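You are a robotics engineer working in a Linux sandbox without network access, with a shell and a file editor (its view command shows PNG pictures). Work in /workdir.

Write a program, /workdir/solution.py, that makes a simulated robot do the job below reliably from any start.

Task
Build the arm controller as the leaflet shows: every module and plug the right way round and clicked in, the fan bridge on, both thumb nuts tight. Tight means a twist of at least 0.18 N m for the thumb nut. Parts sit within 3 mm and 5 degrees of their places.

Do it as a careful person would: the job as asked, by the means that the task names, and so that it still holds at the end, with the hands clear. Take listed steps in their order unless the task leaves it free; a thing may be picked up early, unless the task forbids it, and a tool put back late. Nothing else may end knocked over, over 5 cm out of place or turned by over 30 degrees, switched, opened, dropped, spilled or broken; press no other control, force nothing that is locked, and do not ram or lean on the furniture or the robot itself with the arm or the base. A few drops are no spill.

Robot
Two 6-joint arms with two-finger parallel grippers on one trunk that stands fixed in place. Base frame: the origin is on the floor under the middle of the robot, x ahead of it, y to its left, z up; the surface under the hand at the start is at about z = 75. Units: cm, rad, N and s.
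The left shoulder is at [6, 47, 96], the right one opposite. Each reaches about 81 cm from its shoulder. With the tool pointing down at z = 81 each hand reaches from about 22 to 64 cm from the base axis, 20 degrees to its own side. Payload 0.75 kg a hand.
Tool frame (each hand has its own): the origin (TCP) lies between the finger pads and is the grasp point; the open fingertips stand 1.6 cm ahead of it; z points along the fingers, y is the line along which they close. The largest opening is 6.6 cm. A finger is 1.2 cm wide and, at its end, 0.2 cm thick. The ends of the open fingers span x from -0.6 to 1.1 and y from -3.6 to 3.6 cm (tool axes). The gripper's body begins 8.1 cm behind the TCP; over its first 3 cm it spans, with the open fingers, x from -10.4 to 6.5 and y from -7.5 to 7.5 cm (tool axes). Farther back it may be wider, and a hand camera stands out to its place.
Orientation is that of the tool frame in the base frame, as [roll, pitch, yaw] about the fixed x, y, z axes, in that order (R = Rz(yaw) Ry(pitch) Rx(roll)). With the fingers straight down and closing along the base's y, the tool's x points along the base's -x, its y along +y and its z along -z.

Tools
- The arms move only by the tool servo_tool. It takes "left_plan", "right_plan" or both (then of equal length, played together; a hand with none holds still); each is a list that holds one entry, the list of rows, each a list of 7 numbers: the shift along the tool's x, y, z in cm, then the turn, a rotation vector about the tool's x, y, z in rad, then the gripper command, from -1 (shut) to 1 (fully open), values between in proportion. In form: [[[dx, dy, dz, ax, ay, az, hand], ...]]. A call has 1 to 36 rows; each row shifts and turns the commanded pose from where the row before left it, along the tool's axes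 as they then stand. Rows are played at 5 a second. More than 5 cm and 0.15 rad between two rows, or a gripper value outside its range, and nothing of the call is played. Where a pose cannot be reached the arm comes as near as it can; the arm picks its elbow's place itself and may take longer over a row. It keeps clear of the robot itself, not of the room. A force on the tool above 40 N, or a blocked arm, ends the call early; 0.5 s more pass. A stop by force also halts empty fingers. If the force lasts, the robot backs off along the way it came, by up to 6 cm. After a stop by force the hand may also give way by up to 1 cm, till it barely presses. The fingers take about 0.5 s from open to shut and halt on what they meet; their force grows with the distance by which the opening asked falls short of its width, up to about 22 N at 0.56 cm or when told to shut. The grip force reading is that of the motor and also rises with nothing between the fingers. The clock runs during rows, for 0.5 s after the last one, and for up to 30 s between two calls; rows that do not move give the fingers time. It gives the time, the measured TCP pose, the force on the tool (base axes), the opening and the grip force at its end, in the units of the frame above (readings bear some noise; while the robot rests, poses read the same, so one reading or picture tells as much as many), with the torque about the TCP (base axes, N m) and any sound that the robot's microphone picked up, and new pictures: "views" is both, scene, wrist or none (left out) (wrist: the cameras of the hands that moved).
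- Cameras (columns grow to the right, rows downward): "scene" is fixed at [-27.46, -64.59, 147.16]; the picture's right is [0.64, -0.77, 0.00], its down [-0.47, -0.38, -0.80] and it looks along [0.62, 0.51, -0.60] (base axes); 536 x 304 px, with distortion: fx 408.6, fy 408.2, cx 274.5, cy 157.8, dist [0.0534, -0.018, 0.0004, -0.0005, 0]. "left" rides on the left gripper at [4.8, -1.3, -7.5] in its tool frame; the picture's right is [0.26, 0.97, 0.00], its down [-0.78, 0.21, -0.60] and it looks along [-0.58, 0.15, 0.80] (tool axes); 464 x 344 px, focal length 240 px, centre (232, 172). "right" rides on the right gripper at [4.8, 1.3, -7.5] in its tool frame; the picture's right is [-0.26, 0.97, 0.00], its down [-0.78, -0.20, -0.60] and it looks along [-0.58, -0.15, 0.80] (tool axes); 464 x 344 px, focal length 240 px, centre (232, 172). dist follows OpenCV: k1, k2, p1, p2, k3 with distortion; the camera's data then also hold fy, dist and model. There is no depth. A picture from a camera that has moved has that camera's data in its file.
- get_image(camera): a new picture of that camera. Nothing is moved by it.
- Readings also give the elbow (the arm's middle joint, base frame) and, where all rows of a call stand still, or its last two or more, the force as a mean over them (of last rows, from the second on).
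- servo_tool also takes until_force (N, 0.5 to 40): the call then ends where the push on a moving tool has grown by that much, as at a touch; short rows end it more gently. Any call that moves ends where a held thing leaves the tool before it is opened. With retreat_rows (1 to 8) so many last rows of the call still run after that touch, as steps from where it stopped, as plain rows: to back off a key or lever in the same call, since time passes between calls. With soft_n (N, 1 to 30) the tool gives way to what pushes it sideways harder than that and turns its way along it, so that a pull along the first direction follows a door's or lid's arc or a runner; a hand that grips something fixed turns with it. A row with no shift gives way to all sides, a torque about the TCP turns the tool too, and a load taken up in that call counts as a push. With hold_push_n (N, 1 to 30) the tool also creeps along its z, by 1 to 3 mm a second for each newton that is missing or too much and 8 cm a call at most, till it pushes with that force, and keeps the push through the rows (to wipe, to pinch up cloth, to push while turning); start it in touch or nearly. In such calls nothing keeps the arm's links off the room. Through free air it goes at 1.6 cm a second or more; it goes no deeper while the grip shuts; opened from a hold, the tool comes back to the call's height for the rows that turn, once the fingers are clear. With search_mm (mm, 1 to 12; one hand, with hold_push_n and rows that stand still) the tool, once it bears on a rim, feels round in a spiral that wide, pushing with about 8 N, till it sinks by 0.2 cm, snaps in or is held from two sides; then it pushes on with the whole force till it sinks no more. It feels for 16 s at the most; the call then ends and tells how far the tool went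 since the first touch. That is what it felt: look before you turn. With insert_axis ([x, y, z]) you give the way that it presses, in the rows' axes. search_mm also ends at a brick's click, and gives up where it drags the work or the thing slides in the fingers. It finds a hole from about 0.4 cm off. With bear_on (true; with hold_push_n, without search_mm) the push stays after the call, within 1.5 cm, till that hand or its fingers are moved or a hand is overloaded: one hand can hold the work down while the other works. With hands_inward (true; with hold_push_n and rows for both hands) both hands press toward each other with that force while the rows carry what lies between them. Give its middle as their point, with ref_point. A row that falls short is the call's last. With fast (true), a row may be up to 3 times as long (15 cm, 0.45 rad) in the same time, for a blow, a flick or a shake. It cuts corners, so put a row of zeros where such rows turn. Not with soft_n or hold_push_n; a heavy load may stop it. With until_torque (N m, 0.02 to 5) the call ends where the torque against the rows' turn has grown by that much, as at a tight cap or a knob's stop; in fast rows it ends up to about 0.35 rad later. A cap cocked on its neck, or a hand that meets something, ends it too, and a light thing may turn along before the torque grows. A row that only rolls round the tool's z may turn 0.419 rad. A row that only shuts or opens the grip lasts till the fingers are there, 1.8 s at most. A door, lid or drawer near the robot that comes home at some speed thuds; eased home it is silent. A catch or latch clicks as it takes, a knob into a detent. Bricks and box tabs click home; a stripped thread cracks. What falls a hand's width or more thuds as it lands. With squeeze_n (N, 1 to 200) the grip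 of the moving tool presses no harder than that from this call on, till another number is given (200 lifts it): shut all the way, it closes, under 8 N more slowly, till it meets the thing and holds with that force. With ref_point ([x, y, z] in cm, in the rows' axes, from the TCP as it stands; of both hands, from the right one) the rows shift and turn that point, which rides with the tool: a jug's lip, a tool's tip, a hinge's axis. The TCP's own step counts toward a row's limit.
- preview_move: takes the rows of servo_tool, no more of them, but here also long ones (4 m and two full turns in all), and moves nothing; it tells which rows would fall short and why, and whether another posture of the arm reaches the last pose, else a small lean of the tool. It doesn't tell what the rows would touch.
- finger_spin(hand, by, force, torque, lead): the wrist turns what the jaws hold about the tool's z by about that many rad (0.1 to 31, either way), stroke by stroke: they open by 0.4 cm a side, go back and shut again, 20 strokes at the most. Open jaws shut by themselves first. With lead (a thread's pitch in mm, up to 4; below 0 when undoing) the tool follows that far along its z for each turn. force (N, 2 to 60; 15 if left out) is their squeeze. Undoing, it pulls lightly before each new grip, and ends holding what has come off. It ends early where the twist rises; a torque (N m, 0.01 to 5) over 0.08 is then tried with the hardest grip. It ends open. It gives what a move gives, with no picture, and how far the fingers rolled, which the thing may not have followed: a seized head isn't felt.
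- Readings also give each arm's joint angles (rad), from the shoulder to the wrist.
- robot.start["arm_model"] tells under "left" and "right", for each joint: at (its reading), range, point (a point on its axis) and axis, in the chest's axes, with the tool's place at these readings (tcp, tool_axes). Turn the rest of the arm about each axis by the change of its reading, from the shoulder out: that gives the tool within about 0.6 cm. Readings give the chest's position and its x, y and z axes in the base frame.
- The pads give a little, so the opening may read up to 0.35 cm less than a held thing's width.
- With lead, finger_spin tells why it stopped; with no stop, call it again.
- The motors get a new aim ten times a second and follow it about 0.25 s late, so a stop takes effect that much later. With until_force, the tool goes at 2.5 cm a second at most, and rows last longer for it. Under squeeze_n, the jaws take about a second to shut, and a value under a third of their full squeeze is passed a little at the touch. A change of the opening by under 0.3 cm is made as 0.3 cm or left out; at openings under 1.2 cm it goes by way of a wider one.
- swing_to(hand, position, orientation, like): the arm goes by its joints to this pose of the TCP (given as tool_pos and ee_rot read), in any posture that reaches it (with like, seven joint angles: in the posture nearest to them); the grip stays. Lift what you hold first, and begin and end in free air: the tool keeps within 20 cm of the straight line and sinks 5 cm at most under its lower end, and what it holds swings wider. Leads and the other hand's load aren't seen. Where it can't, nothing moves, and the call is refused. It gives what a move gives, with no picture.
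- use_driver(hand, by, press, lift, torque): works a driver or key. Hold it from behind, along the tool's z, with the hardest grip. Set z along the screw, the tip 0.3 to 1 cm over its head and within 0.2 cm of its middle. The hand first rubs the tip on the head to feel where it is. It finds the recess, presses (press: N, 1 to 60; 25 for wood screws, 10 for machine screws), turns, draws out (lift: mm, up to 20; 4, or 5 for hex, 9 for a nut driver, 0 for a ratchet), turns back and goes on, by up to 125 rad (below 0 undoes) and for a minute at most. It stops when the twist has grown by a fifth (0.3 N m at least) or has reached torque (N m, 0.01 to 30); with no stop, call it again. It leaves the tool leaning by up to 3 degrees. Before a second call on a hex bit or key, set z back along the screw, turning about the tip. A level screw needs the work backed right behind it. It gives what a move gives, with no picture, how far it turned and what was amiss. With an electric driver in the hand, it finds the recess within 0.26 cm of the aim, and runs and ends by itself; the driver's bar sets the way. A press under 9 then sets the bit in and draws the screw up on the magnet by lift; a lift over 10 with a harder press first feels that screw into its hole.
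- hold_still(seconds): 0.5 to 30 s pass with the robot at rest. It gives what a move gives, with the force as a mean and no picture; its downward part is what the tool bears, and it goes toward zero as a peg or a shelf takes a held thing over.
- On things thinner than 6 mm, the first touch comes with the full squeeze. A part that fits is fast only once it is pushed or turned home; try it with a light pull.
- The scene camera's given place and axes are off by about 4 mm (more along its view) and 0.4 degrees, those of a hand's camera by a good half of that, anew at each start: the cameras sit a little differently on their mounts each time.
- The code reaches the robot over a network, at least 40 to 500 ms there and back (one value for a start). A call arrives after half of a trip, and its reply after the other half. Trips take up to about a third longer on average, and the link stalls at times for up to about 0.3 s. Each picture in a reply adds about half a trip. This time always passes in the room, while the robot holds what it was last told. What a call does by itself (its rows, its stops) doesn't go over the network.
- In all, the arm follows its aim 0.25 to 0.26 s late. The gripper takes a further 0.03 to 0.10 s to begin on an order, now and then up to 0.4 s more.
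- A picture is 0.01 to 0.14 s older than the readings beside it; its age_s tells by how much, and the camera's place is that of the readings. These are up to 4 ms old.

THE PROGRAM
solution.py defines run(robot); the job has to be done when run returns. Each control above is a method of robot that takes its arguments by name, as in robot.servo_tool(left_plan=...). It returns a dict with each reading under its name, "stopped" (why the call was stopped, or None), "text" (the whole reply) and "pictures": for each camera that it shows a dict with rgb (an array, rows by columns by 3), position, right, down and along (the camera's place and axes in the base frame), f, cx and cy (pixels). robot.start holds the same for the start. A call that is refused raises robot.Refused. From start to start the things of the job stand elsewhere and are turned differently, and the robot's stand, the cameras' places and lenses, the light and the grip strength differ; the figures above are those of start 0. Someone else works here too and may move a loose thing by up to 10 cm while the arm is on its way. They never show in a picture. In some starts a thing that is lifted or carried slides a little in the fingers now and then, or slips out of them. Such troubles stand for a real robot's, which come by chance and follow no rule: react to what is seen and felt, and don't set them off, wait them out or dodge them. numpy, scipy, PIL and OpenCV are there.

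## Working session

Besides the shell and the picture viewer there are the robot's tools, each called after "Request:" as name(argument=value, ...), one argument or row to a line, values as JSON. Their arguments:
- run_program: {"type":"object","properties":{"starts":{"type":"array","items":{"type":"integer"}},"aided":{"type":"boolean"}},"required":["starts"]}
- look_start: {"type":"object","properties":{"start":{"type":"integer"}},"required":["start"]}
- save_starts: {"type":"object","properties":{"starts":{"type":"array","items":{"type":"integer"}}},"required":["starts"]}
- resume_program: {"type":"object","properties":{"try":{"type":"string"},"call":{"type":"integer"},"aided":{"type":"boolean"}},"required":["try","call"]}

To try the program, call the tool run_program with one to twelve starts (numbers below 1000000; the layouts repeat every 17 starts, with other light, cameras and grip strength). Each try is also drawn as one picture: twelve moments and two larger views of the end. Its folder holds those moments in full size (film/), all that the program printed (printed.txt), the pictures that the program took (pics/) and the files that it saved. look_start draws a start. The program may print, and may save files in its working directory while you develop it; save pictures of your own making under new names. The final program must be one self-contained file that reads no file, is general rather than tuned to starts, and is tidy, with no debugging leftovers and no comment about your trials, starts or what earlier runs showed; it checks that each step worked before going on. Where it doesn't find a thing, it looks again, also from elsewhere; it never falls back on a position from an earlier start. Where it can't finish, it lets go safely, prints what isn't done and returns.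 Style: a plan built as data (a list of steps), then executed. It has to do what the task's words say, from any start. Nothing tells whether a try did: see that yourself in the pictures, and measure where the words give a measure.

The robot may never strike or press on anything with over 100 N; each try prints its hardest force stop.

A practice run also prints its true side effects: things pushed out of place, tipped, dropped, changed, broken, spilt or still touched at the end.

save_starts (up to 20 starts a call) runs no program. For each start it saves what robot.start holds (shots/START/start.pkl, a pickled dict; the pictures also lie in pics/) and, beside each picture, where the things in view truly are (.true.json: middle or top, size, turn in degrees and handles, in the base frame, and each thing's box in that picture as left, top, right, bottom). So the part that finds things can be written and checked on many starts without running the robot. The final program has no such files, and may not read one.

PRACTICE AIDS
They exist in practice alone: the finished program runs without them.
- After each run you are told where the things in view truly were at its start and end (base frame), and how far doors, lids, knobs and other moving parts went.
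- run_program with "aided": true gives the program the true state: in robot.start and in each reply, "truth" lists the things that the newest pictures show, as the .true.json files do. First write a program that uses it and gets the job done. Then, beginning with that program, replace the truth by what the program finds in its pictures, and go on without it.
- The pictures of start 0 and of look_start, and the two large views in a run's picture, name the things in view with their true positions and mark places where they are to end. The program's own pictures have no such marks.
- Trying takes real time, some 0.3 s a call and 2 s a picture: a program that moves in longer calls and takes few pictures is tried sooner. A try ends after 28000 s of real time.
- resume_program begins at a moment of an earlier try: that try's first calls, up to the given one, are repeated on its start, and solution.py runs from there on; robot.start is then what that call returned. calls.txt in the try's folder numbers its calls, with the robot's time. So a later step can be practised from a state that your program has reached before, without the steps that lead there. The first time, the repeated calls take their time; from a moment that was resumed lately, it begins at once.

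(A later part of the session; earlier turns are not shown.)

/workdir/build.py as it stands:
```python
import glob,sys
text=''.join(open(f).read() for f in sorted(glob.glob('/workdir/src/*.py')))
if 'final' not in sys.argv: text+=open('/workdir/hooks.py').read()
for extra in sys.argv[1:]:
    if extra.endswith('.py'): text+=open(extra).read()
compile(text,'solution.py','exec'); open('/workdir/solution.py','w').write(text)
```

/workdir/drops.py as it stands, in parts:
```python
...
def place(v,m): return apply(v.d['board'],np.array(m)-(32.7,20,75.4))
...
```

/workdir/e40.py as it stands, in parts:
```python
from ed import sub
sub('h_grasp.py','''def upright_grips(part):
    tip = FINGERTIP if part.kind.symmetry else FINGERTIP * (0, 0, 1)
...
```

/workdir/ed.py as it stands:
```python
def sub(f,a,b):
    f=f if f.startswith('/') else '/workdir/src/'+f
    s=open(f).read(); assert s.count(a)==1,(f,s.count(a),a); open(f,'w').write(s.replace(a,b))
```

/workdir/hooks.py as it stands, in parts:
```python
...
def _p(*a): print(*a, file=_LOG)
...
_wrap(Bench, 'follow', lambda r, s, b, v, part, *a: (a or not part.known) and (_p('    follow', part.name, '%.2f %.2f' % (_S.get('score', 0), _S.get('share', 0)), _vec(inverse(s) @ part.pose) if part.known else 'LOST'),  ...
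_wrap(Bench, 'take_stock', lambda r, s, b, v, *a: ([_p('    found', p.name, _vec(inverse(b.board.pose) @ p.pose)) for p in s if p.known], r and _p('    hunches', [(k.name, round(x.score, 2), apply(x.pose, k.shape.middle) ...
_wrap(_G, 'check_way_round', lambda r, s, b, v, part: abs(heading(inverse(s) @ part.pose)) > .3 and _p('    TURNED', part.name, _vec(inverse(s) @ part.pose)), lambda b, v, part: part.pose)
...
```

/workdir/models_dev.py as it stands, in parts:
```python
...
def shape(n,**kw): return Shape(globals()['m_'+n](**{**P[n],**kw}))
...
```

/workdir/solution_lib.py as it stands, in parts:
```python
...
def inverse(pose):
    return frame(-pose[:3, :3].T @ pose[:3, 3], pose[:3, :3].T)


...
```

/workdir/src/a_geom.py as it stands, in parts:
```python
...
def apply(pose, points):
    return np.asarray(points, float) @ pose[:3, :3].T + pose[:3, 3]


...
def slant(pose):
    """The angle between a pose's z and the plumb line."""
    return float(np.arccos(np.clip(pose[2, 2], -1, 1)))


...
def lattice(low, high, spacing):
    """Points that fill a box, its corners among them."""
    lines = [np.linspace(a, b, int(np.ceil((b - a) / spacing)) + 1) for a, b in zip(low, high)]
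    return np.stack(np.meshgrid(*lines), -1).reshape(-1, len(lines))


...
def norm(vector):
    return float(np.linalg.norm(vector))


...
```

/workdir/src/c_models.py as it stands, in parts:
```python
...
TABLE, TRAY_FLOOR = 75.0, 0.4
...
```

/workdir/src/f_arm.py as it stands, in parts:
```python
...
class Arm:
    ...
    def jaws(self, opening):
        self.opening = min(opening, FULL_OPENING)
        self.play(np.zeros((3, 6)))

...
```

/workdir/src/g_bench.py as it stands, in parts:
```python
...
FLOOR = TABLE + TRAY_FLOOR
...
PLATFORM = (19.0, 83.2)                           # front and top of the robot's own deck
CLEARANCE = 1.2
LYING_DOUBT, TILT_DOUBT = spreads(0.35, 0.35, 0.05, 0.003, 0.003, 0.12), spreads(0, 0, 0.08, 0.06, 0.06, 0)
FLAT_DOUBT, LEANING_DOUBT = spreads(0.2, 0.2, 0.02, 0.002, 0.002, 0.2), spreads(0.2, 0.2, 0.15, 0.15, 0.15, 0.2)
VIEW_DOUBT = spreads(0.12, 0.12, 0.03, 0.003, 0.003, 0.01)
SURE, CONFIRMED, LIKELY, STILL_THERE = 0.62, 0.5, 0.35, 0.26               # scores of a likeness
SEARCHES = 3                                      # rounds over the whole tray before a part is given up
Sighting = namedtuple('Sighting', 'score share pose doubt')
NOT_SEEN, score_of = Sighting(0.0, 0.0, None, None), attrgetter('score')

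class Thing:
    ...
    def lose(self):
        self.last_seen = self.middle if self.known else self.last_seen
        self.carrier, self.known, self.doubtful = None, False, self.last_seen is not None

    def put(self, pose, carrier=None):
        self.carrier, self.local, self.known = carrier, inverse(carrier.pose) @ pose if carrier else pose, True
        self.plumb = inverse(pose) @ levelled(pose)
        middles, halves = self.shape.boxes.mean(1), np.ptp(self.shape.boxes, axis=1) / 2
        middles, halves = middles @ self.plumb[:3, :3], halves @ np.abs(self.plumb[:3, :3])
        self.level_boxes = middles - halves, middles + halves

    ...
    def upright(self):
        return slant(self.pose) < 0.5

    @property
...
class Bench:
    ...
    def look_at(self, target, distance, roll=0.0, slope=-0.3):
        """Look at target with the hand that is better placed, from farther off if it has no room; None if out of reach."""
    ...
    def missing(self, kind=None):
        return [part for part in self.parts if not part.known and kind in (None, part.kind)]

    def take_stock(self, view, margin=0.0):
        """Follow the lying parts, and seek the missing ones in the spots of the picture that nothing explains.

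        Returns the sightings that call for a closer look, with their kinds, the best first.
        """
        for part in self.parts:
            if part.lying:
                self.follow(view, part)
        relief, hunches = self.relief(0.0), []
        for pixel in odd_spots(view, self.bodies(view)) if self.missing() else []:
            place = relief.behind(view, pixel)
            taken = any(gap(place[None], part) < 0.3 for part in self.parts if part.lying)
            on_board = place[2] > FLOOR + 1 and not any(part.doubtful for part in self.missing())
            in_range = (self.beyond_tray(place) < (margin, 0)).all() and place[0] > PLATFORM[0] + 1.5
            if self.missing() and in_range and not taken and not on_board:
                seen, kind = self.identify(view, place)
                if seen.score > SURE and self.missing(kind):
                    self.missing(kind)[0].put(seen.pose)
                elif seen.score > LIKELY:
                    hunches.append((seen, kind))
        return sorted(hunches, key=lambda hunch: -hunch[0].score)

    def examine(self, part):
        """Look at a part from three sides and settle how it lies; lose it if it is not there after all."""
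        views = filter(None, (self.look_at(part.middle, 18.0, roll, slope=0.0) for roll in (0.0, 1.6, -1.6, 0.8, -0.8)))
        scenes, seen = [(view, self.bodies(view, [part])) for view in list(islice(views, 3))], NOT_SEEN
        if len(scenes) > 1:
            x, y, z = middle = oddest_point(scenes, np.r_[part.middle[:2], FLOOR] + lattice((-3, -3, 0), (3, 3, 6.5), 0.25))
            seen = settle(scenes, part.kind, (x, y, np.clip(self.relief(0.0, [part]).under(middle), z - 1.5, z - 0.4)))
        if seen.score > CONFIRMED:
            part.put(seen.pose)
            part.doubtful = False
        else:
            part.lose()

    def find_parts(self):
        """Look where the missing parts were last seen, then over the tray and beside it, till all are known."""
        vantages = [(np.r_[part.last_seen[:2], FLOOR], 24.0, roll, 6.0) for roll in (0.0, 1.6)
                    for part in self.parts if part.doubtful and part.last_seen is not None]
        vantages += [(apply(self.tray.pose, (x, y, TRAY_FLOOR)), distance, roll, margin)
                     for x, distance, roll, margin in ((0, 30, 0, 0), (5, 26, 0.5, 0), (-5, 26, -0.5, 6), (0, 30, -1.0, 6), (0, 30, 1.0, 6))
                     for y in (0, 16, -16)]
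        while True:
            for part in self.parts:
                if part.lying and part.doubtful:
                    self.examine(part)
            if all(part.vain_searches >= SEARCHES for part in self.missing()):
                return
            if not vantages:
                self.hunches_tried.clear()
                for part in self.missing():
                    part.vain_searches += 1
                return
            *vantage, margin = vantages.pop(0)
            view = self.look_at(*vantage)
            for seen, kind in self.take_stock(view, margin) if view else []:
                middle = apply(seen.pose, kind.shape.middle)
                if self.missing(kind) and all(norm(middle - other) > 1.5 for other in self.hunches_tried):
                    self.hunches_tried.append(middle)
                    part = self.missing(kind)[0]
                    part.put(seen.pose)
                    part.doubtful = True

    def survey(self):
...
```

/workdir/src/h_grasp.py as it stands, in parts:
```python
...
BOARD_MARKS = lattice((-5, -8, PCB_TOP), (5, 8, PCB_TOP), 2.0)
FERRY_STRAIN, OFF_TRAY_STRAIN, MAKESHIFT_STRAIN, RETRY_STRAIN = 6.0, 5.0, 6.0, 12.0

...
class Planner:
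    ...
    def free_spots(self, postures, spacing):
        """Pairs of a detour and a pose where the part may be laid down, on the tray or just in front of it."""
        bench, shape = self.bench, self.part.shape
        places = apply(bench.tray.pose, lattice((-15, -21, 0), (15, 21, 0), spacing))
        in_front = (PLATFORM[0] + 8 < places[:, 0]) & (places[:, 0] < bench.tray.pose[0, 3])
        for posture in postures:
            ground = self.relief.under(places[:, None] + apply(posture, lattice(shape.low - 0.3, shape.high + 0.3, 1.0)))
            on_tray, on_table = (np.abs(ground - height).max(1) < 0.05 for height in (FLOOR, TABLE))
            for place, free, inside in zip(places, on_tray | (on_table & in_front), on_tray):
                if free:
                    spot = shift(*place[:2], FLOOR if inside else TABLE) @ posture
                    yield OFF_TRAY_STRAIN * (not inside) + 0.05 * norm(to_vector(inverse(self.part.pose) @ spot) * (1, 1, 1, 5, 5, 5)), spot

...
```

```bash
cd /workdir && grep -n "def lattice" -A5 src/a_geom.py && grep -n "hunches_tried\|examine\|\.doubtful\|last_seen" src/*.py hooks.py | grep -v "^src/g_bench" ; python3 - <<'E'
from ed import sub
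sub('h_grasp.py',"places = apply(bench.tray.pose, lattice((-15, -21, 0), (15, 21, 0), spacing))","places = apply(bench.tray.pose, lattice(-SPOT_RANGE, SPOT_RANGE, spacing))")
sub('h_grasp.py',"FERRY_STRAIN, OFF_TRAY_STRAIN,","SPOT_RANGE = np.array([13.2, 21.0, 0.0])          # from the tray's middle; the table ends close in front of it\nFERRY_STRAIN, OFF_TRAY_STRAIN,")
sub('g_bench.py',"""        self.last_seen = self.middle if self.known else self.last_seen
        self.carrier, self.known, self.doubtful = None, False, self.last_seen is not None
""","""        if self.known:
            self.last_seen, self.doubtful = self.middle, True
        self.carrier, self.known = None, False
""")
sub('g_bench.py',"""        return slant(self.pose) < 0.5
""","""        \"\"\"Whether it can be fitted as it lies; a flat part may lean far on something and still be so.\"\"\"
        return slant(self.pose) < (1.1 if self.shape.high[2] < self.shape.high[0] else 0.5)
""")
sub('g_bench.py',"""                if seen.score > SURE and self.missing(kind):
                    self.missing(kind)[0].put(seen.pose)
                elif seen.score > LIKELY:
                    hunches.append((seen, kind))
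        return sorted(hunches, key=lambda hunch: -hunch[0].score)

    def examine(self, part):
        \"\"\"Look at a part from three sides and settle how it lies; lose it if it is not there after all.\"\"\"
        views = filter(None, (self.look_at(part.middle, 18.0, roll, slope=0.0) for roll in (0.0, 1.6, -1.6, 0.8, -0.8)))
""","""                sought = self.missing(kind) if seen.score > LIKELY else []
                if sought and seen.score > SURE and not sought[0].doubtful:
                    sought[0].put(seen.pose)
                elif sought:
                    hunches.append(Hunch(seen.score, kind, apply(seen.pose, kind.shape.middle)))
                else:
                    hunches += [Hunch(0.0, part.kind, place + (0, 0, 1)) for part in self.missing()
                                if part.last_seen is not None and norm((part.last_seen - place)[:2]) < 5]
        return sorted(hunches, key=score_of, reverse=True)

    def examine(self, part, place):
        \"\"\"Look at a place from three sides and settle how the part lies there; lose it if it is not there after all.\"\"\"
        views = filter(None, (self.look_at(place, 18.0, roll, slope=0.0) for roll in (0.0, 1.6, -1.6, 0.8, -0.8)))
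""")
sub('g_bench.py',"np.r_[part.middle[:2], FLOOR] + lattice((-3, -3, 0)","np.r_[place[:2], FLOOR] + lattice((-3, -3, 0)")
sub('g_bench.py',"Returns the sightings that call for a closer look, with their kinds, the best first.","Returns the hunches that call for a closer look, the best first.")
sub('g_bench.py',"NOT_SEEN, score_of =","Hunch = namedtuple('Hunch', 'score kind place')\nNOT_SEEN, score_of =")
sub('g_bench.py',"""        vantages = [(np.r_[part.last_seen[:2], FLOOR], 24.0, roll, 6.0) for roll in (0.0, 1.6)
                    for part in self.parts if part.doubtful and part.last_seen is not None]
        vantages += [(apply(self.tray.pose, (x, y, TRAY_FLOOR)), distance, roll, margin)
                     for x, distance, roll, margin in ((0, 30, 0, 0), (5, 26, 0.5, 0), (-5, 26, -0.5, 6), (0, 30, -1.0, 6), (0, 30, 1.0, 6))
                     for y in (0, 16, -16)]
        while True:
            for part in self.parts:
                if part.lying and part.doubtful:
                    self.examine(part)
            if all(part.vain_searches >= SEARCHES for part in self.missing()):
                return
            if not vantages:
                self.hunches_tried.clear()
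                for part in self.missing():
                    part.vain_searches += 1
                return
            *vantage, margin = vantages.pop(0)
            view = self.look_at(*vantage)
            for seen, kind in self.take_stock(view, margin) if view else []:
                middle = apply(seen.pose, kind.shape.middle)
                if self.missing(kind) and all(norm(middle - other) > 1.5 for other in self.hunches_tried):
                    self.hunches_tried.append(middle)
                    part = self.missing(kind)[0]
                    part.put(seen.pose)
                    part.doubtful = True
""","""        for part in self.parts:
            if part.lying and part.doubtful:
                self.examine(part, part.middle)
        vantages = [(np.r_[part.last_seen[:2], FLOOR], 24.0, roll, BESIDE) for roll in (0.0, 1.6)
                    for part in self.missing() if part.last_seen is not None]
        vantages += [(apply(self.tray.pose, (x, y, TRAY_FLOOR)), distance, roll, BESIDE * (i > 1))
                     for i, (x, distance, roll) in enumerate([(0, 30, 0), (5, 26, 0.5), (-5, 26, -0.5), (0, 30, -1), (0, 30, 1)])
                     for y in (0, 16, -16)]
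        for *vantage, margin in vantages:
            if all(part.vain_searches >= SEARCHES for part in self.missing()):
                return
            view = self.look_at(*vantage)
            for hunch in self.take_stock(view, margin) if view else []:
                tried = any(other.kind is hunch.kind and norm(other.place - hunch.place) < 1.5 for other in self.hunches_tried)
                if self.missing(hunch.kind) and not tried:
                    self.hunches_tried.append(hunch)
                    self.examine(self.missing(hunch.kind)[0], hunch.place)
        self.hunches_tried.clear()
        for part in self.missing():
            part.vain_searches, part.doubtful = part.vain_searches + 1, True
""")
sub('g_bench.py',"CLEARANCE = 1.2\n","CLEARANCE = 1.2\nBESIDE = 3.8                                      # how far in front of and behind the tray a part is sought\n")
sub('/workdir/hooks.py',"[(k.name, round(x.score, 2), apply(x.pose, k.shape.middle).round(1).tolist()) for x, k in r]","[(h.kind.name, round(float(h.score), 2), h.place.round(1).tolist()) for h in r]")
E
sed -n '/def take_stock/,/def survey/p' src/g_bench.py; cat src/f_arm.py
```

```text
68:def lattice(low, high, spacing):
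69-    """Points that fill a box, its corners among them."""
70-    lines = [np.linspace(a, b, int(np.ceil((b - a) / spacing)) + 1) for a, b in zip(low, high)]
71-    return np.stack(np.meshgrid(*lines), -1).reshape(-1, len(lines))
72-
73-
src/i_steps.py:39:        if not part.known or part.doubtful:
src/i_steps.py:46:        part.doubtful = True
src/i_steps.py:51:        part.doubtful = True
src/i_steps.py:56:    bench.hunches_tried, bench.holds_tried, part.vain_searches = [], [], 0
src/i_steps.py:94:        part.doubtful = True
src/i_steps.py:249:        nut.doubtful = True
src/j_plan.py:32:            if bench.board.doubtful:
hooks.py:50:_wrap(Bench, 'examine', _refresh)
    def take_stock(self, view, margin=0.0):
        """Follow the lying parts, and seek the missing ones in the spots of the picture that nothing explains.

        Returns the hunches that call for a closer look, the best first.
        """
        for part in self.parts:
            if part.lying:
                self.follow(view, part)
        relief, hunches = self.relief(0.0), []
        for pixel in odd_spots(view, self.bodies(view)) if self.missing() else []:
            place = relief.behind(view, pixel)
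            taken = any(gap(place[None], part) < 0.3 for part in self.parts if part.lying)
            on_board = place[2] > FLOOR + 1 and not any(part.doubtful for part in self.missing())
            in_range = (self.beyond_tray(place) < (margin, 0)).all() and place[0] > PLATFORM[0] + 1.5
            if self.missing() and in_range and not taken and not on_board:
                seen, kind = self.identify(view, place)
                sought = self.missing(kind) if seen.score > LIKELY else []
                if sought and seen.score > SURE and not sought[0].doubtful:
                    sought[0].put(seen.pose)
                elif sought:
                    hunches.append(Hunch(seen.score, kind, apply(seen.pose, kind.shape.middle)))
                else:
                    hunches += [Hunch(0.0, part.kind, place + (0, 0, 1)) for part in self.missing()
                                if part.last_seen is not None and norm((part.last_seen - place)[:2]) < 5]
        return sorted(hunches, key=score_of, reverse=True)

    def examine(self, part, place):
        """Look at a place from three sides and settle how the part lies there; lose it if it is not there after all."""
        views = filter(None, (self.look_at(place, 18.0, roll, slope=0.0) for roll in (0.0, 1.6, -1.6, 0.8, -0.8)))
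        scenes, seen = [(view, self.bodies(view, [part])) for view in list(islice(views, 3))], NOT_SEEN
        if len(scenes) > 1:
            x, y, z = middle = oddest_point(scenes, np.r_[place[:2], FLOOR] + lattice((-3, -3, 0), (3, 3, 6.5), 0.25))
            seen = settle(scenes, part.kind, (x, y, np.clip(self.relief(0.0, [part]).under(middle), z - 1.5, z - 0.4)))
        if seen.score > CONFIRMED:
            part.put(seen.pose)
            part.doubtful = False
        else:
            part.lose()

    def find_parts(self):
        """Look where the missing parts were last seen, then over the tray and beside it, till all are known."""
        for part in self.parts:
            if part.lying and part.doubtful:
                self.examine(part, part.middle)
        vantages = [(np.r_[part.last_seen[:2], FLOOR], 24.0, roll, BESIDE) for roll in (0.0, 1.6)
                    for part in self.missing() if part.last_seen is not None]
        vantages += [(apply(self.tray.pose, (x, y, TRAY_FLOOR)), distance, roll, BESIDE * (i > 1))
                     for i, (x, distance, roll) in enumerate([(0, 30, 0), (5, 26, 0.5), (-5, 26, -0.5), (0, 30, -1), (0, 30, 1)])
                     for y in (0, 16, -16)]
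        for *vantage, margin in vantages:
            if all(part.vain_searches >= SEARCHES for part in self.missing()):
                return
            view = self.look_at(*vantage)
            for hunch in self.take_stock(view, margin) if view else []:
                tried = any(other.kind is hunch.kind and norm(other.place - hunch.place) < 1.5 for other in self.hunches_tried)
                if self.missing(hunch.kind) and not tried:
                    self.hunches_tried.append(hunch)
                    self.examine(self.missing(hunch.kind)[0], hunch.place)
        self.hunches_tried.clear()
        for part in self.missing():
            part.vain_searches, part.doubtful = part.vain_searches + 1, True

    def survey(self):


# ---------------------------------------------------------------- arms that learn where they truly are

FULL_OPENING = 6.6
TOUCH = 7.0                                       # N; the joints' friction alone reads less
FAULT_DOUBT = spreads(*[0.025] * 6, 0.01, 0.01, 0.15, 0.15, 0.5, *[0.08] * 3, *[0.005] * 3)
PLAY = spreads(0.07, 0.07, 0.05, 0.004, 0.004, 0.003)


class Setback(Exception):
    """Something did not go as planned; the step is taken up again from what can be seen."""


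class Calibration:
    """A Kalman filter over the board's x, y and heading, the faults of both arms, and the ground's x, y and heading.

    An arm's faults are its joints' offsets, the sag of two joints, its stand's place and its camera's seat.
    The ground is where the board first lay; what lies loose keeps its place on it while the estimates improve.
    """

    FAULTS = {'left': slice(3, 20), 'right': slice(20, 37)}

    def __init__(self):
        self.state = np.zeros(40)
        self.doubt = block_diag(spreads(4, 4, 0.2), FAULT_DOUBT, FAULT_DOUBT, spreads(0, 0, 0))

    @property
    def pose(self):
        return self.board_pose(self.state)

    @property
    def ground(self):
        return self.board_pose(self.state[37:])

    def pin_ground(self):
        order = np.r_[0:37, 0:3]
        self.state, self.doubt = self.state[order], self.doubt[np.ix_(order, order)]

    def place_board(self, position, yaw):
        self.state[:3] = *position[:2], yaw
        self.doubt[:3], self.doubt[:, :3] = 0, 0
        self.doubt[:3, :3] = spreads(3, 3, 0.15)

    def board_pose(self, state):
        return shift(state[0], state[1], TABLE + TRAY_FLOOR) @ turn(z=state[2])

    def true_pose(self, hand, read, state):
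        faults, q = state[self.FAULTS[hand]], joint_angles(hand, read)
        lever = norm((read[:3, 3] - SHOULDER[hand])[:2]) / 50 - 1
        q += faults[:6] + (0, faults[6] * lever, faults[7] * np.cos(q[1] + q[2]), 0, 0, 0)
        return shift(*faults[8:11]) @ tool_pose(hand, q) @ from_vector(faults[11:])

    def on_board(self, arm, state):
        return inverse(self.board_pose(state)) @ self.true_pose(arm.name, arm.read, state)

    def expected_error(self, arm):
        """Covariance of the tool's pose on the board, in the tool's axes, and how that pose depends on the state."""
        back = inverse(self.on_board(arm, self.state))
        slopes = np.stack([to_vector(back @ self.on_board(arm, self.state + 1e-5 * step)) * 1e5
                           for step in np.eye(len(self.state))], 1)
        return slopes @ self.doubt @ slopes.T + PLAY, slopes

    def learn(self, arm, seen, doubt_left):
        """Take in that a picture shows the tool at this pose on the board."""
        expected, slopes = self.expected_error(arm)
        gain = self.doubt @ slopes.T @ np.linalg.inv(expected)
        self.state = self.state + gain @ to_vector(inverse(self.on_board(arm, self.state)) @ seen)
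        self.doubt = self.doubt + gain @ (doubt_left - expected) @ gain.T
        self.doubt[3:37, 3:37] += 2e-4 * block_diag(FAULT_DOUBT, FAULT_DOUBT)
        arm.slack = inverse(self.on_board(arm, self.state)) @ seen

    def board_was_touched(self, distance=0.2):
        self.doubt[:3, :3] += spreads(distance, distance, 0.075 * distance)


class HandView(View):
    """A view that knows the hand it was taken from."""

    def __init__(self, picture, arm):
        super().__init__(picture, arm.pose @ arm.mount, arm.gains)
        self.arm, self.width, self.shows_board = arm, arm.width, False

    def fingers(self):
        return [Body(shape, self.pose @ inverse(self.arm.mount) @ shift(y=side * self.width / 2)) for side, shape in FINGERS.items()]


class Arm:
    def __init__(self, robot, name, calibration):
        self.robot, self.name, self.calibration = robot, name, calibration
        self.slack, self.load, self.clicked, self.parked = np.eye(4), None, False, False
        self.pops = []                            # where the fingertips were when a latch let go
        self.note(robot.start)
        self.opening, self.aim = self.width, self.read
        picture = robot.start['pictures'][name]
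        axes = Rotation.from_matrix(np.stack([picture['right'], picture['down'], picture['along']], 1)).as_matrix()
        self.mount, self.gains = inverse(self.read) @ frame(picture['position'], axes), white_balance(picture['rgb'])
        self.mount = shift(*camera_offset([(View(picture, self.mount, self.gains), self.width)])) @ self.mount

    def note(self, reply):
        self.read = frame(reply[f'{self.name}_tool_pos'], Rotation.from_euler('xyz', reply[f'{self.name}_ee_rot']).as_matrix())
        self.width = reply[f'{self.name}_width']
        self.force = np.array(reply.get(f'{self.name}_mean force', reply[f'{self.name}_ft_force']))
        self.twist = reply[f'{self.name}_ft_torque'][2]
        for line in reply['text'].splitlines():
            if line.startswith('heard'):
                self.clicked |= 'snap' in line or 'click' in line
                self.pops += [apply(self.pose, FINGERTIP)] * line.count('pop')

    @property
    def pose(self):
        return self.calibration.true_pose(self.name, self.read, self.calibration.state) @ self.slack

    @property
    def angles(self):
        return joint_angles(self.name, self.read)

    def reading_at(self, goal, rounds=4):
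        read = goal
        for _ in range(rounds):
            read = read @ inverse(self.calibration.true_pose(self.name, read, self.calibration.state) @ self.slack) @ goal
        return read

    def angles_at(self, goal):
        """The joints' angles for a true pose; None if it is out of reach."""
        faults = self.calibration.state[Calibration.FAULTS[self.name]]
        q = joint_angles(self.name, shift(*-faults[8:11]) @ goal) - faults[:6]
        return q if (LOWEST_ANGLES < q).all() and (q < HIGHEST_ANGLES).all() else None

    def reaches_well(self, goal):
        """Whether the arm gets to a true pose with its elbow still bent."""
        q = self.angles_at(goal)
        return q is not None and q[2] > 0.8

    def vantage(self, target, distance, roll, slope=-0.3):
        """How far the tool must lean, and its pose, for the camera to show target at this slope below its axis."""
        sight = self.mount[:3, 3] + distance * self.mount[:3, :3] @ unit((0, slope, 1))
        axis = unit(np.cross((0, 0, -1), target - SHOULDER[self.name]))
        for lean in np.arange(0, 0.91, 0.1):
            pose = shift(*target) @ turn(*lean * axis) @ turn(z=roll) @ POINTING_DOWN @ shift(*-sight)
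            if self.reaches_well(pose):
                return lean, pose
        return np.inf, None

    def picture(self):
        self.slack = np.eye(4)
        return HandView(self.robot.get_image(camera=self.name)['pictures'][self.name], self)

    def play(self, rows, **options):
        """Play rows with the jaws as last ordered; returns why they were stopped, if they were."""
        grip = float(np.clip(2 * self.opening / FULL_OPENING - 1, -1, 1))
        for first in range(0, len(rows), 36):
            plan = [[*map(float, row), grip] for row in rows[first:first + 36]]
            try:
                reply = self.robot.servo_tool(**{f'{self.name}_plan': [plan]}, **options)
            except self.robot.Refused as refusal:
                raise Setback(f'a move was refused: {refusal}') from refusal
            self.note(reply)
            if self.load and self.width < 0.4:
                raise Setback(f'the {self.load.name} slipped out of the fingers')
            if reply['stopped']:
                self.aim = self.read
                return reply['stopped']
        return None

    def move(self, *goals, stride=3.0, straight=True):
        """Move through free air by way of these true poses."""
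        aims = [self.read] + [self.reading_at(goal) for goal in goals]
        rows = [row for a, b in zip(aims, aims[1:]) for row in rows_along(path(self.name, a, b, stride, straight))]
        stopped = self.play(rows + [np.zeros(6)])
        self.aim = self.read
        if stopped:
            raise Setback(f'the {self.name} arm was stopped: {stopped}')

    def nudge(self, motion, still=1):
        """Add a small motion, in the tool's axes, to the command, which then may lie beyond what the tool touches."""
        self.aim = self.aim @ motion
        way = to_vector(motion)
        count = int(max(norm(way[:3]) / 0.4, norm(way[3:]) / 0.1)) + 1
        return self.play([way / count] * count + [np.zeros(6)] * still)

    def relax(self):
        """Take back all that the command lies beyond the tool."""
        self.nudge(inverse(self.aim) @ self.read, still=2)

    def lean(self, force):
        """Add this force to the tool's push, by giving each joint the lead that its share of it takes."""
        q = self.angles
        levers = np.array([tool_pose(self.name, q + 1e-4 * step)[:3, 3] - tool_pose(self.name, q)[:3, 3] for step in np.eye(6)]) * 100
        return self.nudge(inverse(tool_pose(self.name, q)) @ tool_pose(self.name, q + levers @ force / JOINT_STIFFNESS), still=2)

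    def jaws(self, opening):
        self.opening = min(opening, FULL_OPENING)
        self.play(np.zeros((3, 6)))

    def rise(self, height):
        """Go straight up; the shoulder's friction may take a second go."""
        goal = shift(z=height) @ self.pose
        for _ in range(3):
            if goal[2, 3] - self.pose[2, 3] < 0.4:
                break
            self.move(shift(z=0.6) @ goal, stride=2.0)

    def withdraw(self, start, height):
        """Rise to a height over the pose start, in small steps that keep the fingertips from straying sideways."""
        for _ in range(16):
            error = apply(start, FINGERTIP) - apply(self.pose, FINGERTIP)
            if error[2] < -height:
                break
            self.nudge(inverse(self.pose) @ shift(*0.8 * np.clip(error[:2], -0.4, 0.4), 0.33) @ self.pose)
        self.aim = self.read

    def approach(self, goal):
        for _ in range(3):
            self.move(goal, stride=1.0)
            if norm((self.pose - goal)[:3, 3]) < 0.3:
                break

    def press(self, limit):
        """Lean on what the tool touches, giving way sideways, till it clicks or the push reaches limit."""
        for _ in range(int(limit / 2.5)):
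            if self.clicked or self.force[2] >= limit:
                break
            self.lean((*np.clip(0.4 * self.force[:2], -2, 2), -4.0))

    def ease(self, goal, points, gate, depth, tolerance=0.055, guided=False):
        """Sink onto goal in small steps, with these points of the tool centred before they pass the height gate.

        Under the gate, a guided load is left to find its own way. It ends at a touch, a click or depth under goal.
        Returns the height that is left over goal.
        """
        targets = apply(goal, points)
        for step in range(60):
            errors = targets - apply(self.pose, points)
            error, yaw = errors.mean(0), heading(goal @ inverse(self.pose))
            height, centred = -error[2], np.linalg.norm(errors[:, :2], axis=1).max() < tolerance
            through = height < gate - 0.15
            arrived = height < 0.07 - depth and (centred or through)
            if self.clicked or self.force[2] > TOUCH or arrived or (step > 45 and not through):
                break
            sink = np.clip(height + depth, 0, 0.2) if centred or through else np.clip(height - gate - 0.2, 0, 0.25)
            error, yaw = (error * 0, 0) if through and guided else (0.7 * np.clip(error, -0.4, 0.4), 0.6 * yaw)
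            self.nudge(inverse(self.pose) @ frame(self.pose[:3, 3] + (*error[:2], -sink), about_z(yaw) @ self.pose[:3, :3]))
        return float((apply(self.pose, points) - targets)[:, 2].mean())

    def roll(self, angle, point, advance=0.0, **options):
        """Turn about the line along the tool's z through point, and follow that line by advance."""
        count = int(abs(angle) / 0.14) + 1
        stopped = self.play([[0, 0, advance / count, 0, 0, angle / count]] * count, ref_point=[*map(float, point)], **options)
        if not stopped:
            self.aim = self.aim @ shift(*point) @ turn(z=angle) @ shift(*-np.array(point)) @ shift(z=advance)
        return stopped

    def unroll(self, angle):
        """Roll the open hand quickly till its last joint has this angle."""
        way = angle - self.angles[5]
        count = int(abs(way) / 0.4) + 1
        self.play([[0, 0, 0, 0, 0, way / count]] * count + [np.zeros(6)])
        self.aim = self.read

    def centre(self, goal, point):
        """Bring a point of the tool to where goal has it, in small steps, asking less as the joints stick and slip."""
        for allowance in 0.015 * np.arange(20):
            error = apply(goal, point) - apply(self.pose, point)
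            if self.force[2] > TOUCH or (norm(error[:2]) < 0.08 + allowance and abs(error[2]) < 0.15 + allowance):
                break
            self.nudge(inverse(self.pose) @ shift(*0.7 * np.clip(error, -0.4, 0.4)) @ self.pose)
        self.aim = self.read

    def wring(self, point, reading):
        """Roll on in growing steps. Returns whether the twist, as a mean over three of them, came up to this reading."""
        twists, start = [0.0, 0.0], apply(self.pose, point)
        for step in np.linspace(0.05, 0.12, 8):
            self.roll(step, point)
            twists.append(self.twist)
            if np.mean(twists[-3:]) >= reading:
                return True
            if norm((apply(self.pose, point) - start)[:2]) > 0.2:
                break
        return False
```

```bash
cd /workdir && export OMP_NUM_THREADS=1 && cat > x6_drop.py <<'E'

# ---- development only: let the bridge and some other carried part fall, to test the recovery
_move = Arm.move
def _dropping_move(arm, *goals, **k):
    rng = _S.setdefault('rng', np.random.default_rng(int(abs(arm.robot.start['left_tool_pos'][0] * 1000 + arm.robot.start['right_tool_pos'][1] * 77))))
    part = arm.load
    if part and len(goals) > 5 and _S.get('drops', 0) < 3 and part.name not in _S.setdefault('dropped', []) and rng.random() < (1.0 if part.name == 'fan bridge' else 0.12):
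        n = int(rng.integers(1, len(goals) - 1)); _S['drops'] = _S.get('drops', 0) + 1; _S['dropped'].append(part.name)
        _move(arm, *goals[:n], **k)
        _p('## TEST DROP', part.name, '%d/%d' % (n, len(goals)), 'at', apply(inverse(_S['bench'].board.pose), part.middle))
        arm.load = None; arm.jaws(arm.width + 1.5); arm.load = part; arm.jaws(0.0)
        goals = goals[n:]
    return _move(arm, *goals, **k)
Arm.move = _dropping_move
E
python3 build.py && (time python3 fake.py 1 "(42.7,5)" "(3,)" > /tmp/f1.out 2>&1 &  time python3 fake.py 2 "(37.7,5)" "(2,9)" > /tmp/f2.out 2>&1; wait); tail -n 12 /tmp/f1.out /tmp/f2.out; grep -n "HOOK\|Traceback\|hunch\|settle\|spot\|##" /tmp/fk1/log.txt /tmp/fk2/log.txt | cut -c1-220 | head -70
```

```text
==> /tmp/f1.out <==
fake: dropped relay [ 51.54 -15.24  76.19] [1. 0. 0.]
setback: the relay slipped out of the fingers
setback: the thumb nut is not to be seen in its place
setback: the thumb nut is not to be seen in its place
setback: the thumb nut is not to be seen in its place
setback: the thumb nut is not to be seen in its place
setback: the thumb nut drops down the stud, and so is the wrong way up
setback: the thumb nut drops down the stud, and so is the wrong way up
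not done: the first thumb nut, the second thumb nut
cpu 174 looks 123
t 1216 {'overhang 3': 421} [('proc', True), ('regu', True), ('rela', True), ('red ', True), ('yell', True), ('whit', True), ('term', True), ('term', True), ('fan ', 0), ('thum', np.float64(39.2)), ('thum', 0)]

==> /tmp/f2.out <==
setback: the regulator slipped out of the fingers
fake: dropped red driver [38.06 17.77 76.5 ] [1. 0. 0.]
setback: the red driver slipped out of the fingers
setback: the thumb nut is not to be seen in its place
setback: the thumb nut is not to be seen in its place
setback: the thumb nut is not to be seen in its place
setback: the thumb nut is not to be seen in its place
setback: the thumb nut is not to be seen in its place
setback: the thumb nut is not to be seen in its place
not done: the first thumb nut, the second thumb nut
cpu 225 looks 145
t 1423 {'overhang 3': 667} [('proc', True), ('regu', True), ('rela', True), ('red ', True), ('yell', True), ('whit', True), ('term', True), ('term', True), ('fan ', 0), ('thum', np.float64(39.8)), ('thum', 0)]
/tmp/fk1/log.txt:80:  route relay 9.3 right spot [ 48.66 -12.98] up [0. 0. 1.] 0.2s
/tmp/fk1/log.txt:89:## setback: the relay slipped out of the fingers
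/tmp/fk1/log.txt:92:    hunches [('relay', 1.11, [51.5, -15.3, 76.2])]
/tmp/fk1/log.txt:96:    settle relay 3 1.11 (array([ 51.54, -15.26,  76.19]), array([-1., -0.,  0.]))
/tmp/fk1/log.txt:97:  route relay 36.1 right spot [51.3 -9.9] up [-1. -0.  0.] 0.8s
/tmp/fk1/log.txt:114:    settle relay 3 1.11 (array([50.12, -9.98, 76.19]), array([-1.,  0.,  0.]))
/tmp/fk1/log.txt:115:  route relay 26.0 right spot [49.96 -9.98] up [-0.14  0.    0.99] 0.7s
/tmp/fk1/log.txt:132:    settle relay 3 1.13 (array([50.12, -9.97, 76.58]), array([-0., -0.,  1.]))
/tmp/fk1/log.txt:279:  route thumb nut 15.2 right spot [32.52 -2.47] up [0. 0. 1.] 0.9s
/tmp/fk1/log.txt:280:  route thumb nut 13.3 right spot [32.52 -2.47] up [0. 0. 1.] 1.1s
/tmp/fk1/log.txt:294:  route thumb nut 14.9 right spot [32.53  2.03] up [0. 0. 1.] 0.8s
/tmp/fk1/log.txt:339:## setback: the thumb nut is not to be seen in its place
/tmp/fk1/log.txt:343:    hunches [('thumb nut', 1.1, [42.9, 13.0, 82.1]), ('thumb nut', 1.0, [43.4, 13.1, 81.2])]
/tmp/fk1/log.txt:347:    settle thumb nut 3 1.10 (array([42.92, 12.97, 82.04]), array([ 0., -0.,  1.]))
/tmp/fk1/log.txt:359:## setback: the thumb nut is not to be seen in its place
/tmp/fk1/log.txt:363:    hunches [('thumb nut', 1.1, [42.9, 13.2, 82.1]), ('thumb nut', 1.0, [43.4, 13.3, 81.3])]
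/tmp/fk1/log.txt:367:    settle thumb nut 3 1.10 (array([42.9 , 13.16, 82.04]), array([ 0., -0.,  1.]))
/tmp/fk1/log.txt:379:## setback: the thumb nut is not to be seen in its place
/tmp/fk1/log.txt:383:    hunches [('thumb nut', 1.1, [42.9, 13.4, 82.1]), ('thumb nut', 0.99, [43.3, 13.5, 81.2])]
/tmp/fk1/log.txt:387:    settle thumb nut 3 1.10 (array([42.88, 13.35, 82.03]), array([ 0., -0.,  1.]))
/tmp/fk1/log.txt:399:## setback: the thumb nut is not to be seen in its place
/tmp/fk1/log.txt:403:    hunches [('thumb nut', 0.99, [43.1, 13.8, 81.2]), ('thumb nut', 0.99, [43.1, 13.8, 81.2])]
/tmp/fk1/log.txt:407:    settle thumb nut 3 1.10 (array([42.69, 13.62, 82.04]), array([-0.,  0.,  1.]))
/tmp/fk1/log.txt:408:  route thumb nut 26.9 right spot [32.52 -2.46] up [0. 0. 1.] 1.3s
/tmp/fk1/log.txt:426:## setback: the thumb nut drops down the stud, and so is the wrong way up
/tmp/fk1/log.txt:435:    settle thumb nut 3 1.12 (array([44.24, 20.04, 76.08]), array([0., 0., 1.]))
/tmp/fk1/log.txt:436:  route thumb nut 15.2 right spot [32.52 -2.46] up [0. 0. 1.] 0.8s
/tmp/fk1/log.txt:454:## setback: the thumb nut drops down the stud, and so is the wrong way up
/tmp/fk1/log.txt:461:## not done: the first thumb nut, the second thumb nut
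/tmp/fk2/log.txt:68:## setback: the regulator slipped out of the fingers
/tmp/fk2/log.txt:71:    hunches [('regulator', 1.11, [46.2, -6.9, 77.1])]
/tmp/fk2/log.txt:75:    settle regulator 3 1.09 (array([46.25, -6.94, 77.11]), array([ 0.,  1., -0.]))
/tmp/fk2/log.txt:76:  route regulator 26.7 right spot [37.32 -7.  ] up [ 0.  1. -0.] 0.6s
/tmp/fk2/log.txt:93:    settle regulator 3 1.10 (array([36.38, -6.97, 77.11]), array([0., 1., 0.]))
/tmp/fk2/log.txt:94:  route regulator 21.0 left spot [33.45 25.9 ] up [-0.    0.14  0.99] 0.4s
/tmp/fk2/log.txt:111:    settle regulator 3 1.12 (array([33.45, 26.04, 76.36]), array([ 0., -0.,  1.]))
/tmp/fk2/log.txt:133:  route relay 8.5 right spot [ 46.64 -12.97] up [0. 0. 1.] 0.3s
/tmp/fk2/log.txt:177:## setback: the red driver slipped out of the fingers
/tmp/fk2/log.txt:180:    hunches [('red driver', 1.11, [38.1, 17.8, 76.5])]
/tmp/fk2/log.txt:184:    settle red driver 3 1.11 (array([38.07, 17.77, 76.5 ]), array([ 1.,  0., -0.]))
/tmp/fk2/log.txt:185:  route red driver 26.1 left spot [40.42 20.05] up [ 1.  0. -0.] 0.7s
/tmp/fk2/log.txt:202:    settle red driver 3 1.10 (array([39.32, 20.04, 76.5 ]), array([1., 0., 0.]))
/tmp/fk2/log.txt:203:  route red driver 19.6 left spot [39.47 20.03] up [ 0.14 -0.    0.99] 0.6s
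/tmp/fk2/log.txt:220:    settle red driver 3 1.13 (array([39.31, 20.03, 76.5 ]), array([-0., -0.,  1.]))
/tmp/fk2/log.txt:346:  route thumb nut 15.1 right spot [27.57 -3.96] up [0. 0. 1.] 0.9s
/tmp/fk2/log.txt:347:  route thumb nut 13.3 right spot [27.57 -3.96] up [0. 0. 1.] 1.5s
/tmp/fk2/log.txt:361:  route thumb nut 14.3 right spot [27.58  0.54] up [0. 0. 1.] 0.9s
/tmp/fk2/log.txt:406:## setback: the thumb nut is not to be seen in its place
/tmp/fk2/log.txt:410:    hunches [('thumb nut', 1.1, [37.9, 13.1, 82.1]), ('thumb nut', 0.99, [38.4, 13.2, 81.2])]
/tmp/fk2/log.txt:414:    settle thumb nut 3 1.10 (array([37.95, 13.03, 82.04]), array([ 0., -0.,  1.]))
/tmp/fk2/log.txt:426:## setback: the thumb nut is not to be seen in its place
/tmp/fk2/log.txt:430:    hunches [('thumb nut', 1.1, [37.9, 13.2, 82.1]), ('thumb nut', 0.99, [38.4, 13.4, 81.2])]
/tmp/fk2/log.txt:434:    settle thumb nut 3 1.10 (array([37.93, 13.22, 82.04]), array([ 0., -0.,  1.]))
/tmp/fk2/log.txt:446:## setback: the thumb nut is not to be seen in its place
/tmp/fk2/log.txt:450:    hunches [('thumb nut', 1.1, [37.9, 13.4, 82.1]), ('thumb nut', 1.0, [38.4, 13.6, 81.3])]
/tmp/fk2/log.txt:454:    settle thumb nut 3 1.10 (array([37.92, 13.41, 82.04]), array([ 0., -0.,  1.]))
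/tmp/fk2/log.txt:466:## setback: the thumb nut is not to be seen in its place
/tmp/fk2/log.txt:470:    hunches [('thumb nut', 1.1, [37.7, 13.7, 82.1]), ('thumb nut', 1.0, [38.2, 13.9, 81.2])]
/tmp/fk2/log.txt:474:    settle thumb nut 3 1.10 (array([37.73, 13.66, 82.04]), array([0., 0., 1.]))
/tmp/fk2/log.txt:475:  route thumb nut 25.0 right spot [27.57 -3.96] up [0. 0. 1.] 0.9s
/tmp/fk2/log.txt:508:## setback: the thumb nut is not to be seen in its place
/tmp/fk2/log.txt:512:    hunches [('thumb nut', 1.1, [38.2, 13.3, 82.1]), ('thumb nut', 1.0, [38.7, 13.4, 81.2])]
/tmp/fk2/log.txt:516:    settle thumb nut 3 1.12 (array([38.21, 13.26, 82.08]), array([ 0., -0.,  1.]))
/tmp/fk2/log.txt:528:## setback: the thumb nut is not to be seen in its place
/tmp/fk2/log.txt:530:## not done: the first thumb nut, the second thumb nut
real	2m55.857s
user	2m53.284s
sys	0m1.143s

real	3m48.107s
user	6m37.388s
sys	0m2.431s
```

```bash
cd /workdir && python3 build.py x6_drop.py && python3 -c "import ast;ast.parse(open('solution.py').read())"
```

```text
(no output)
```

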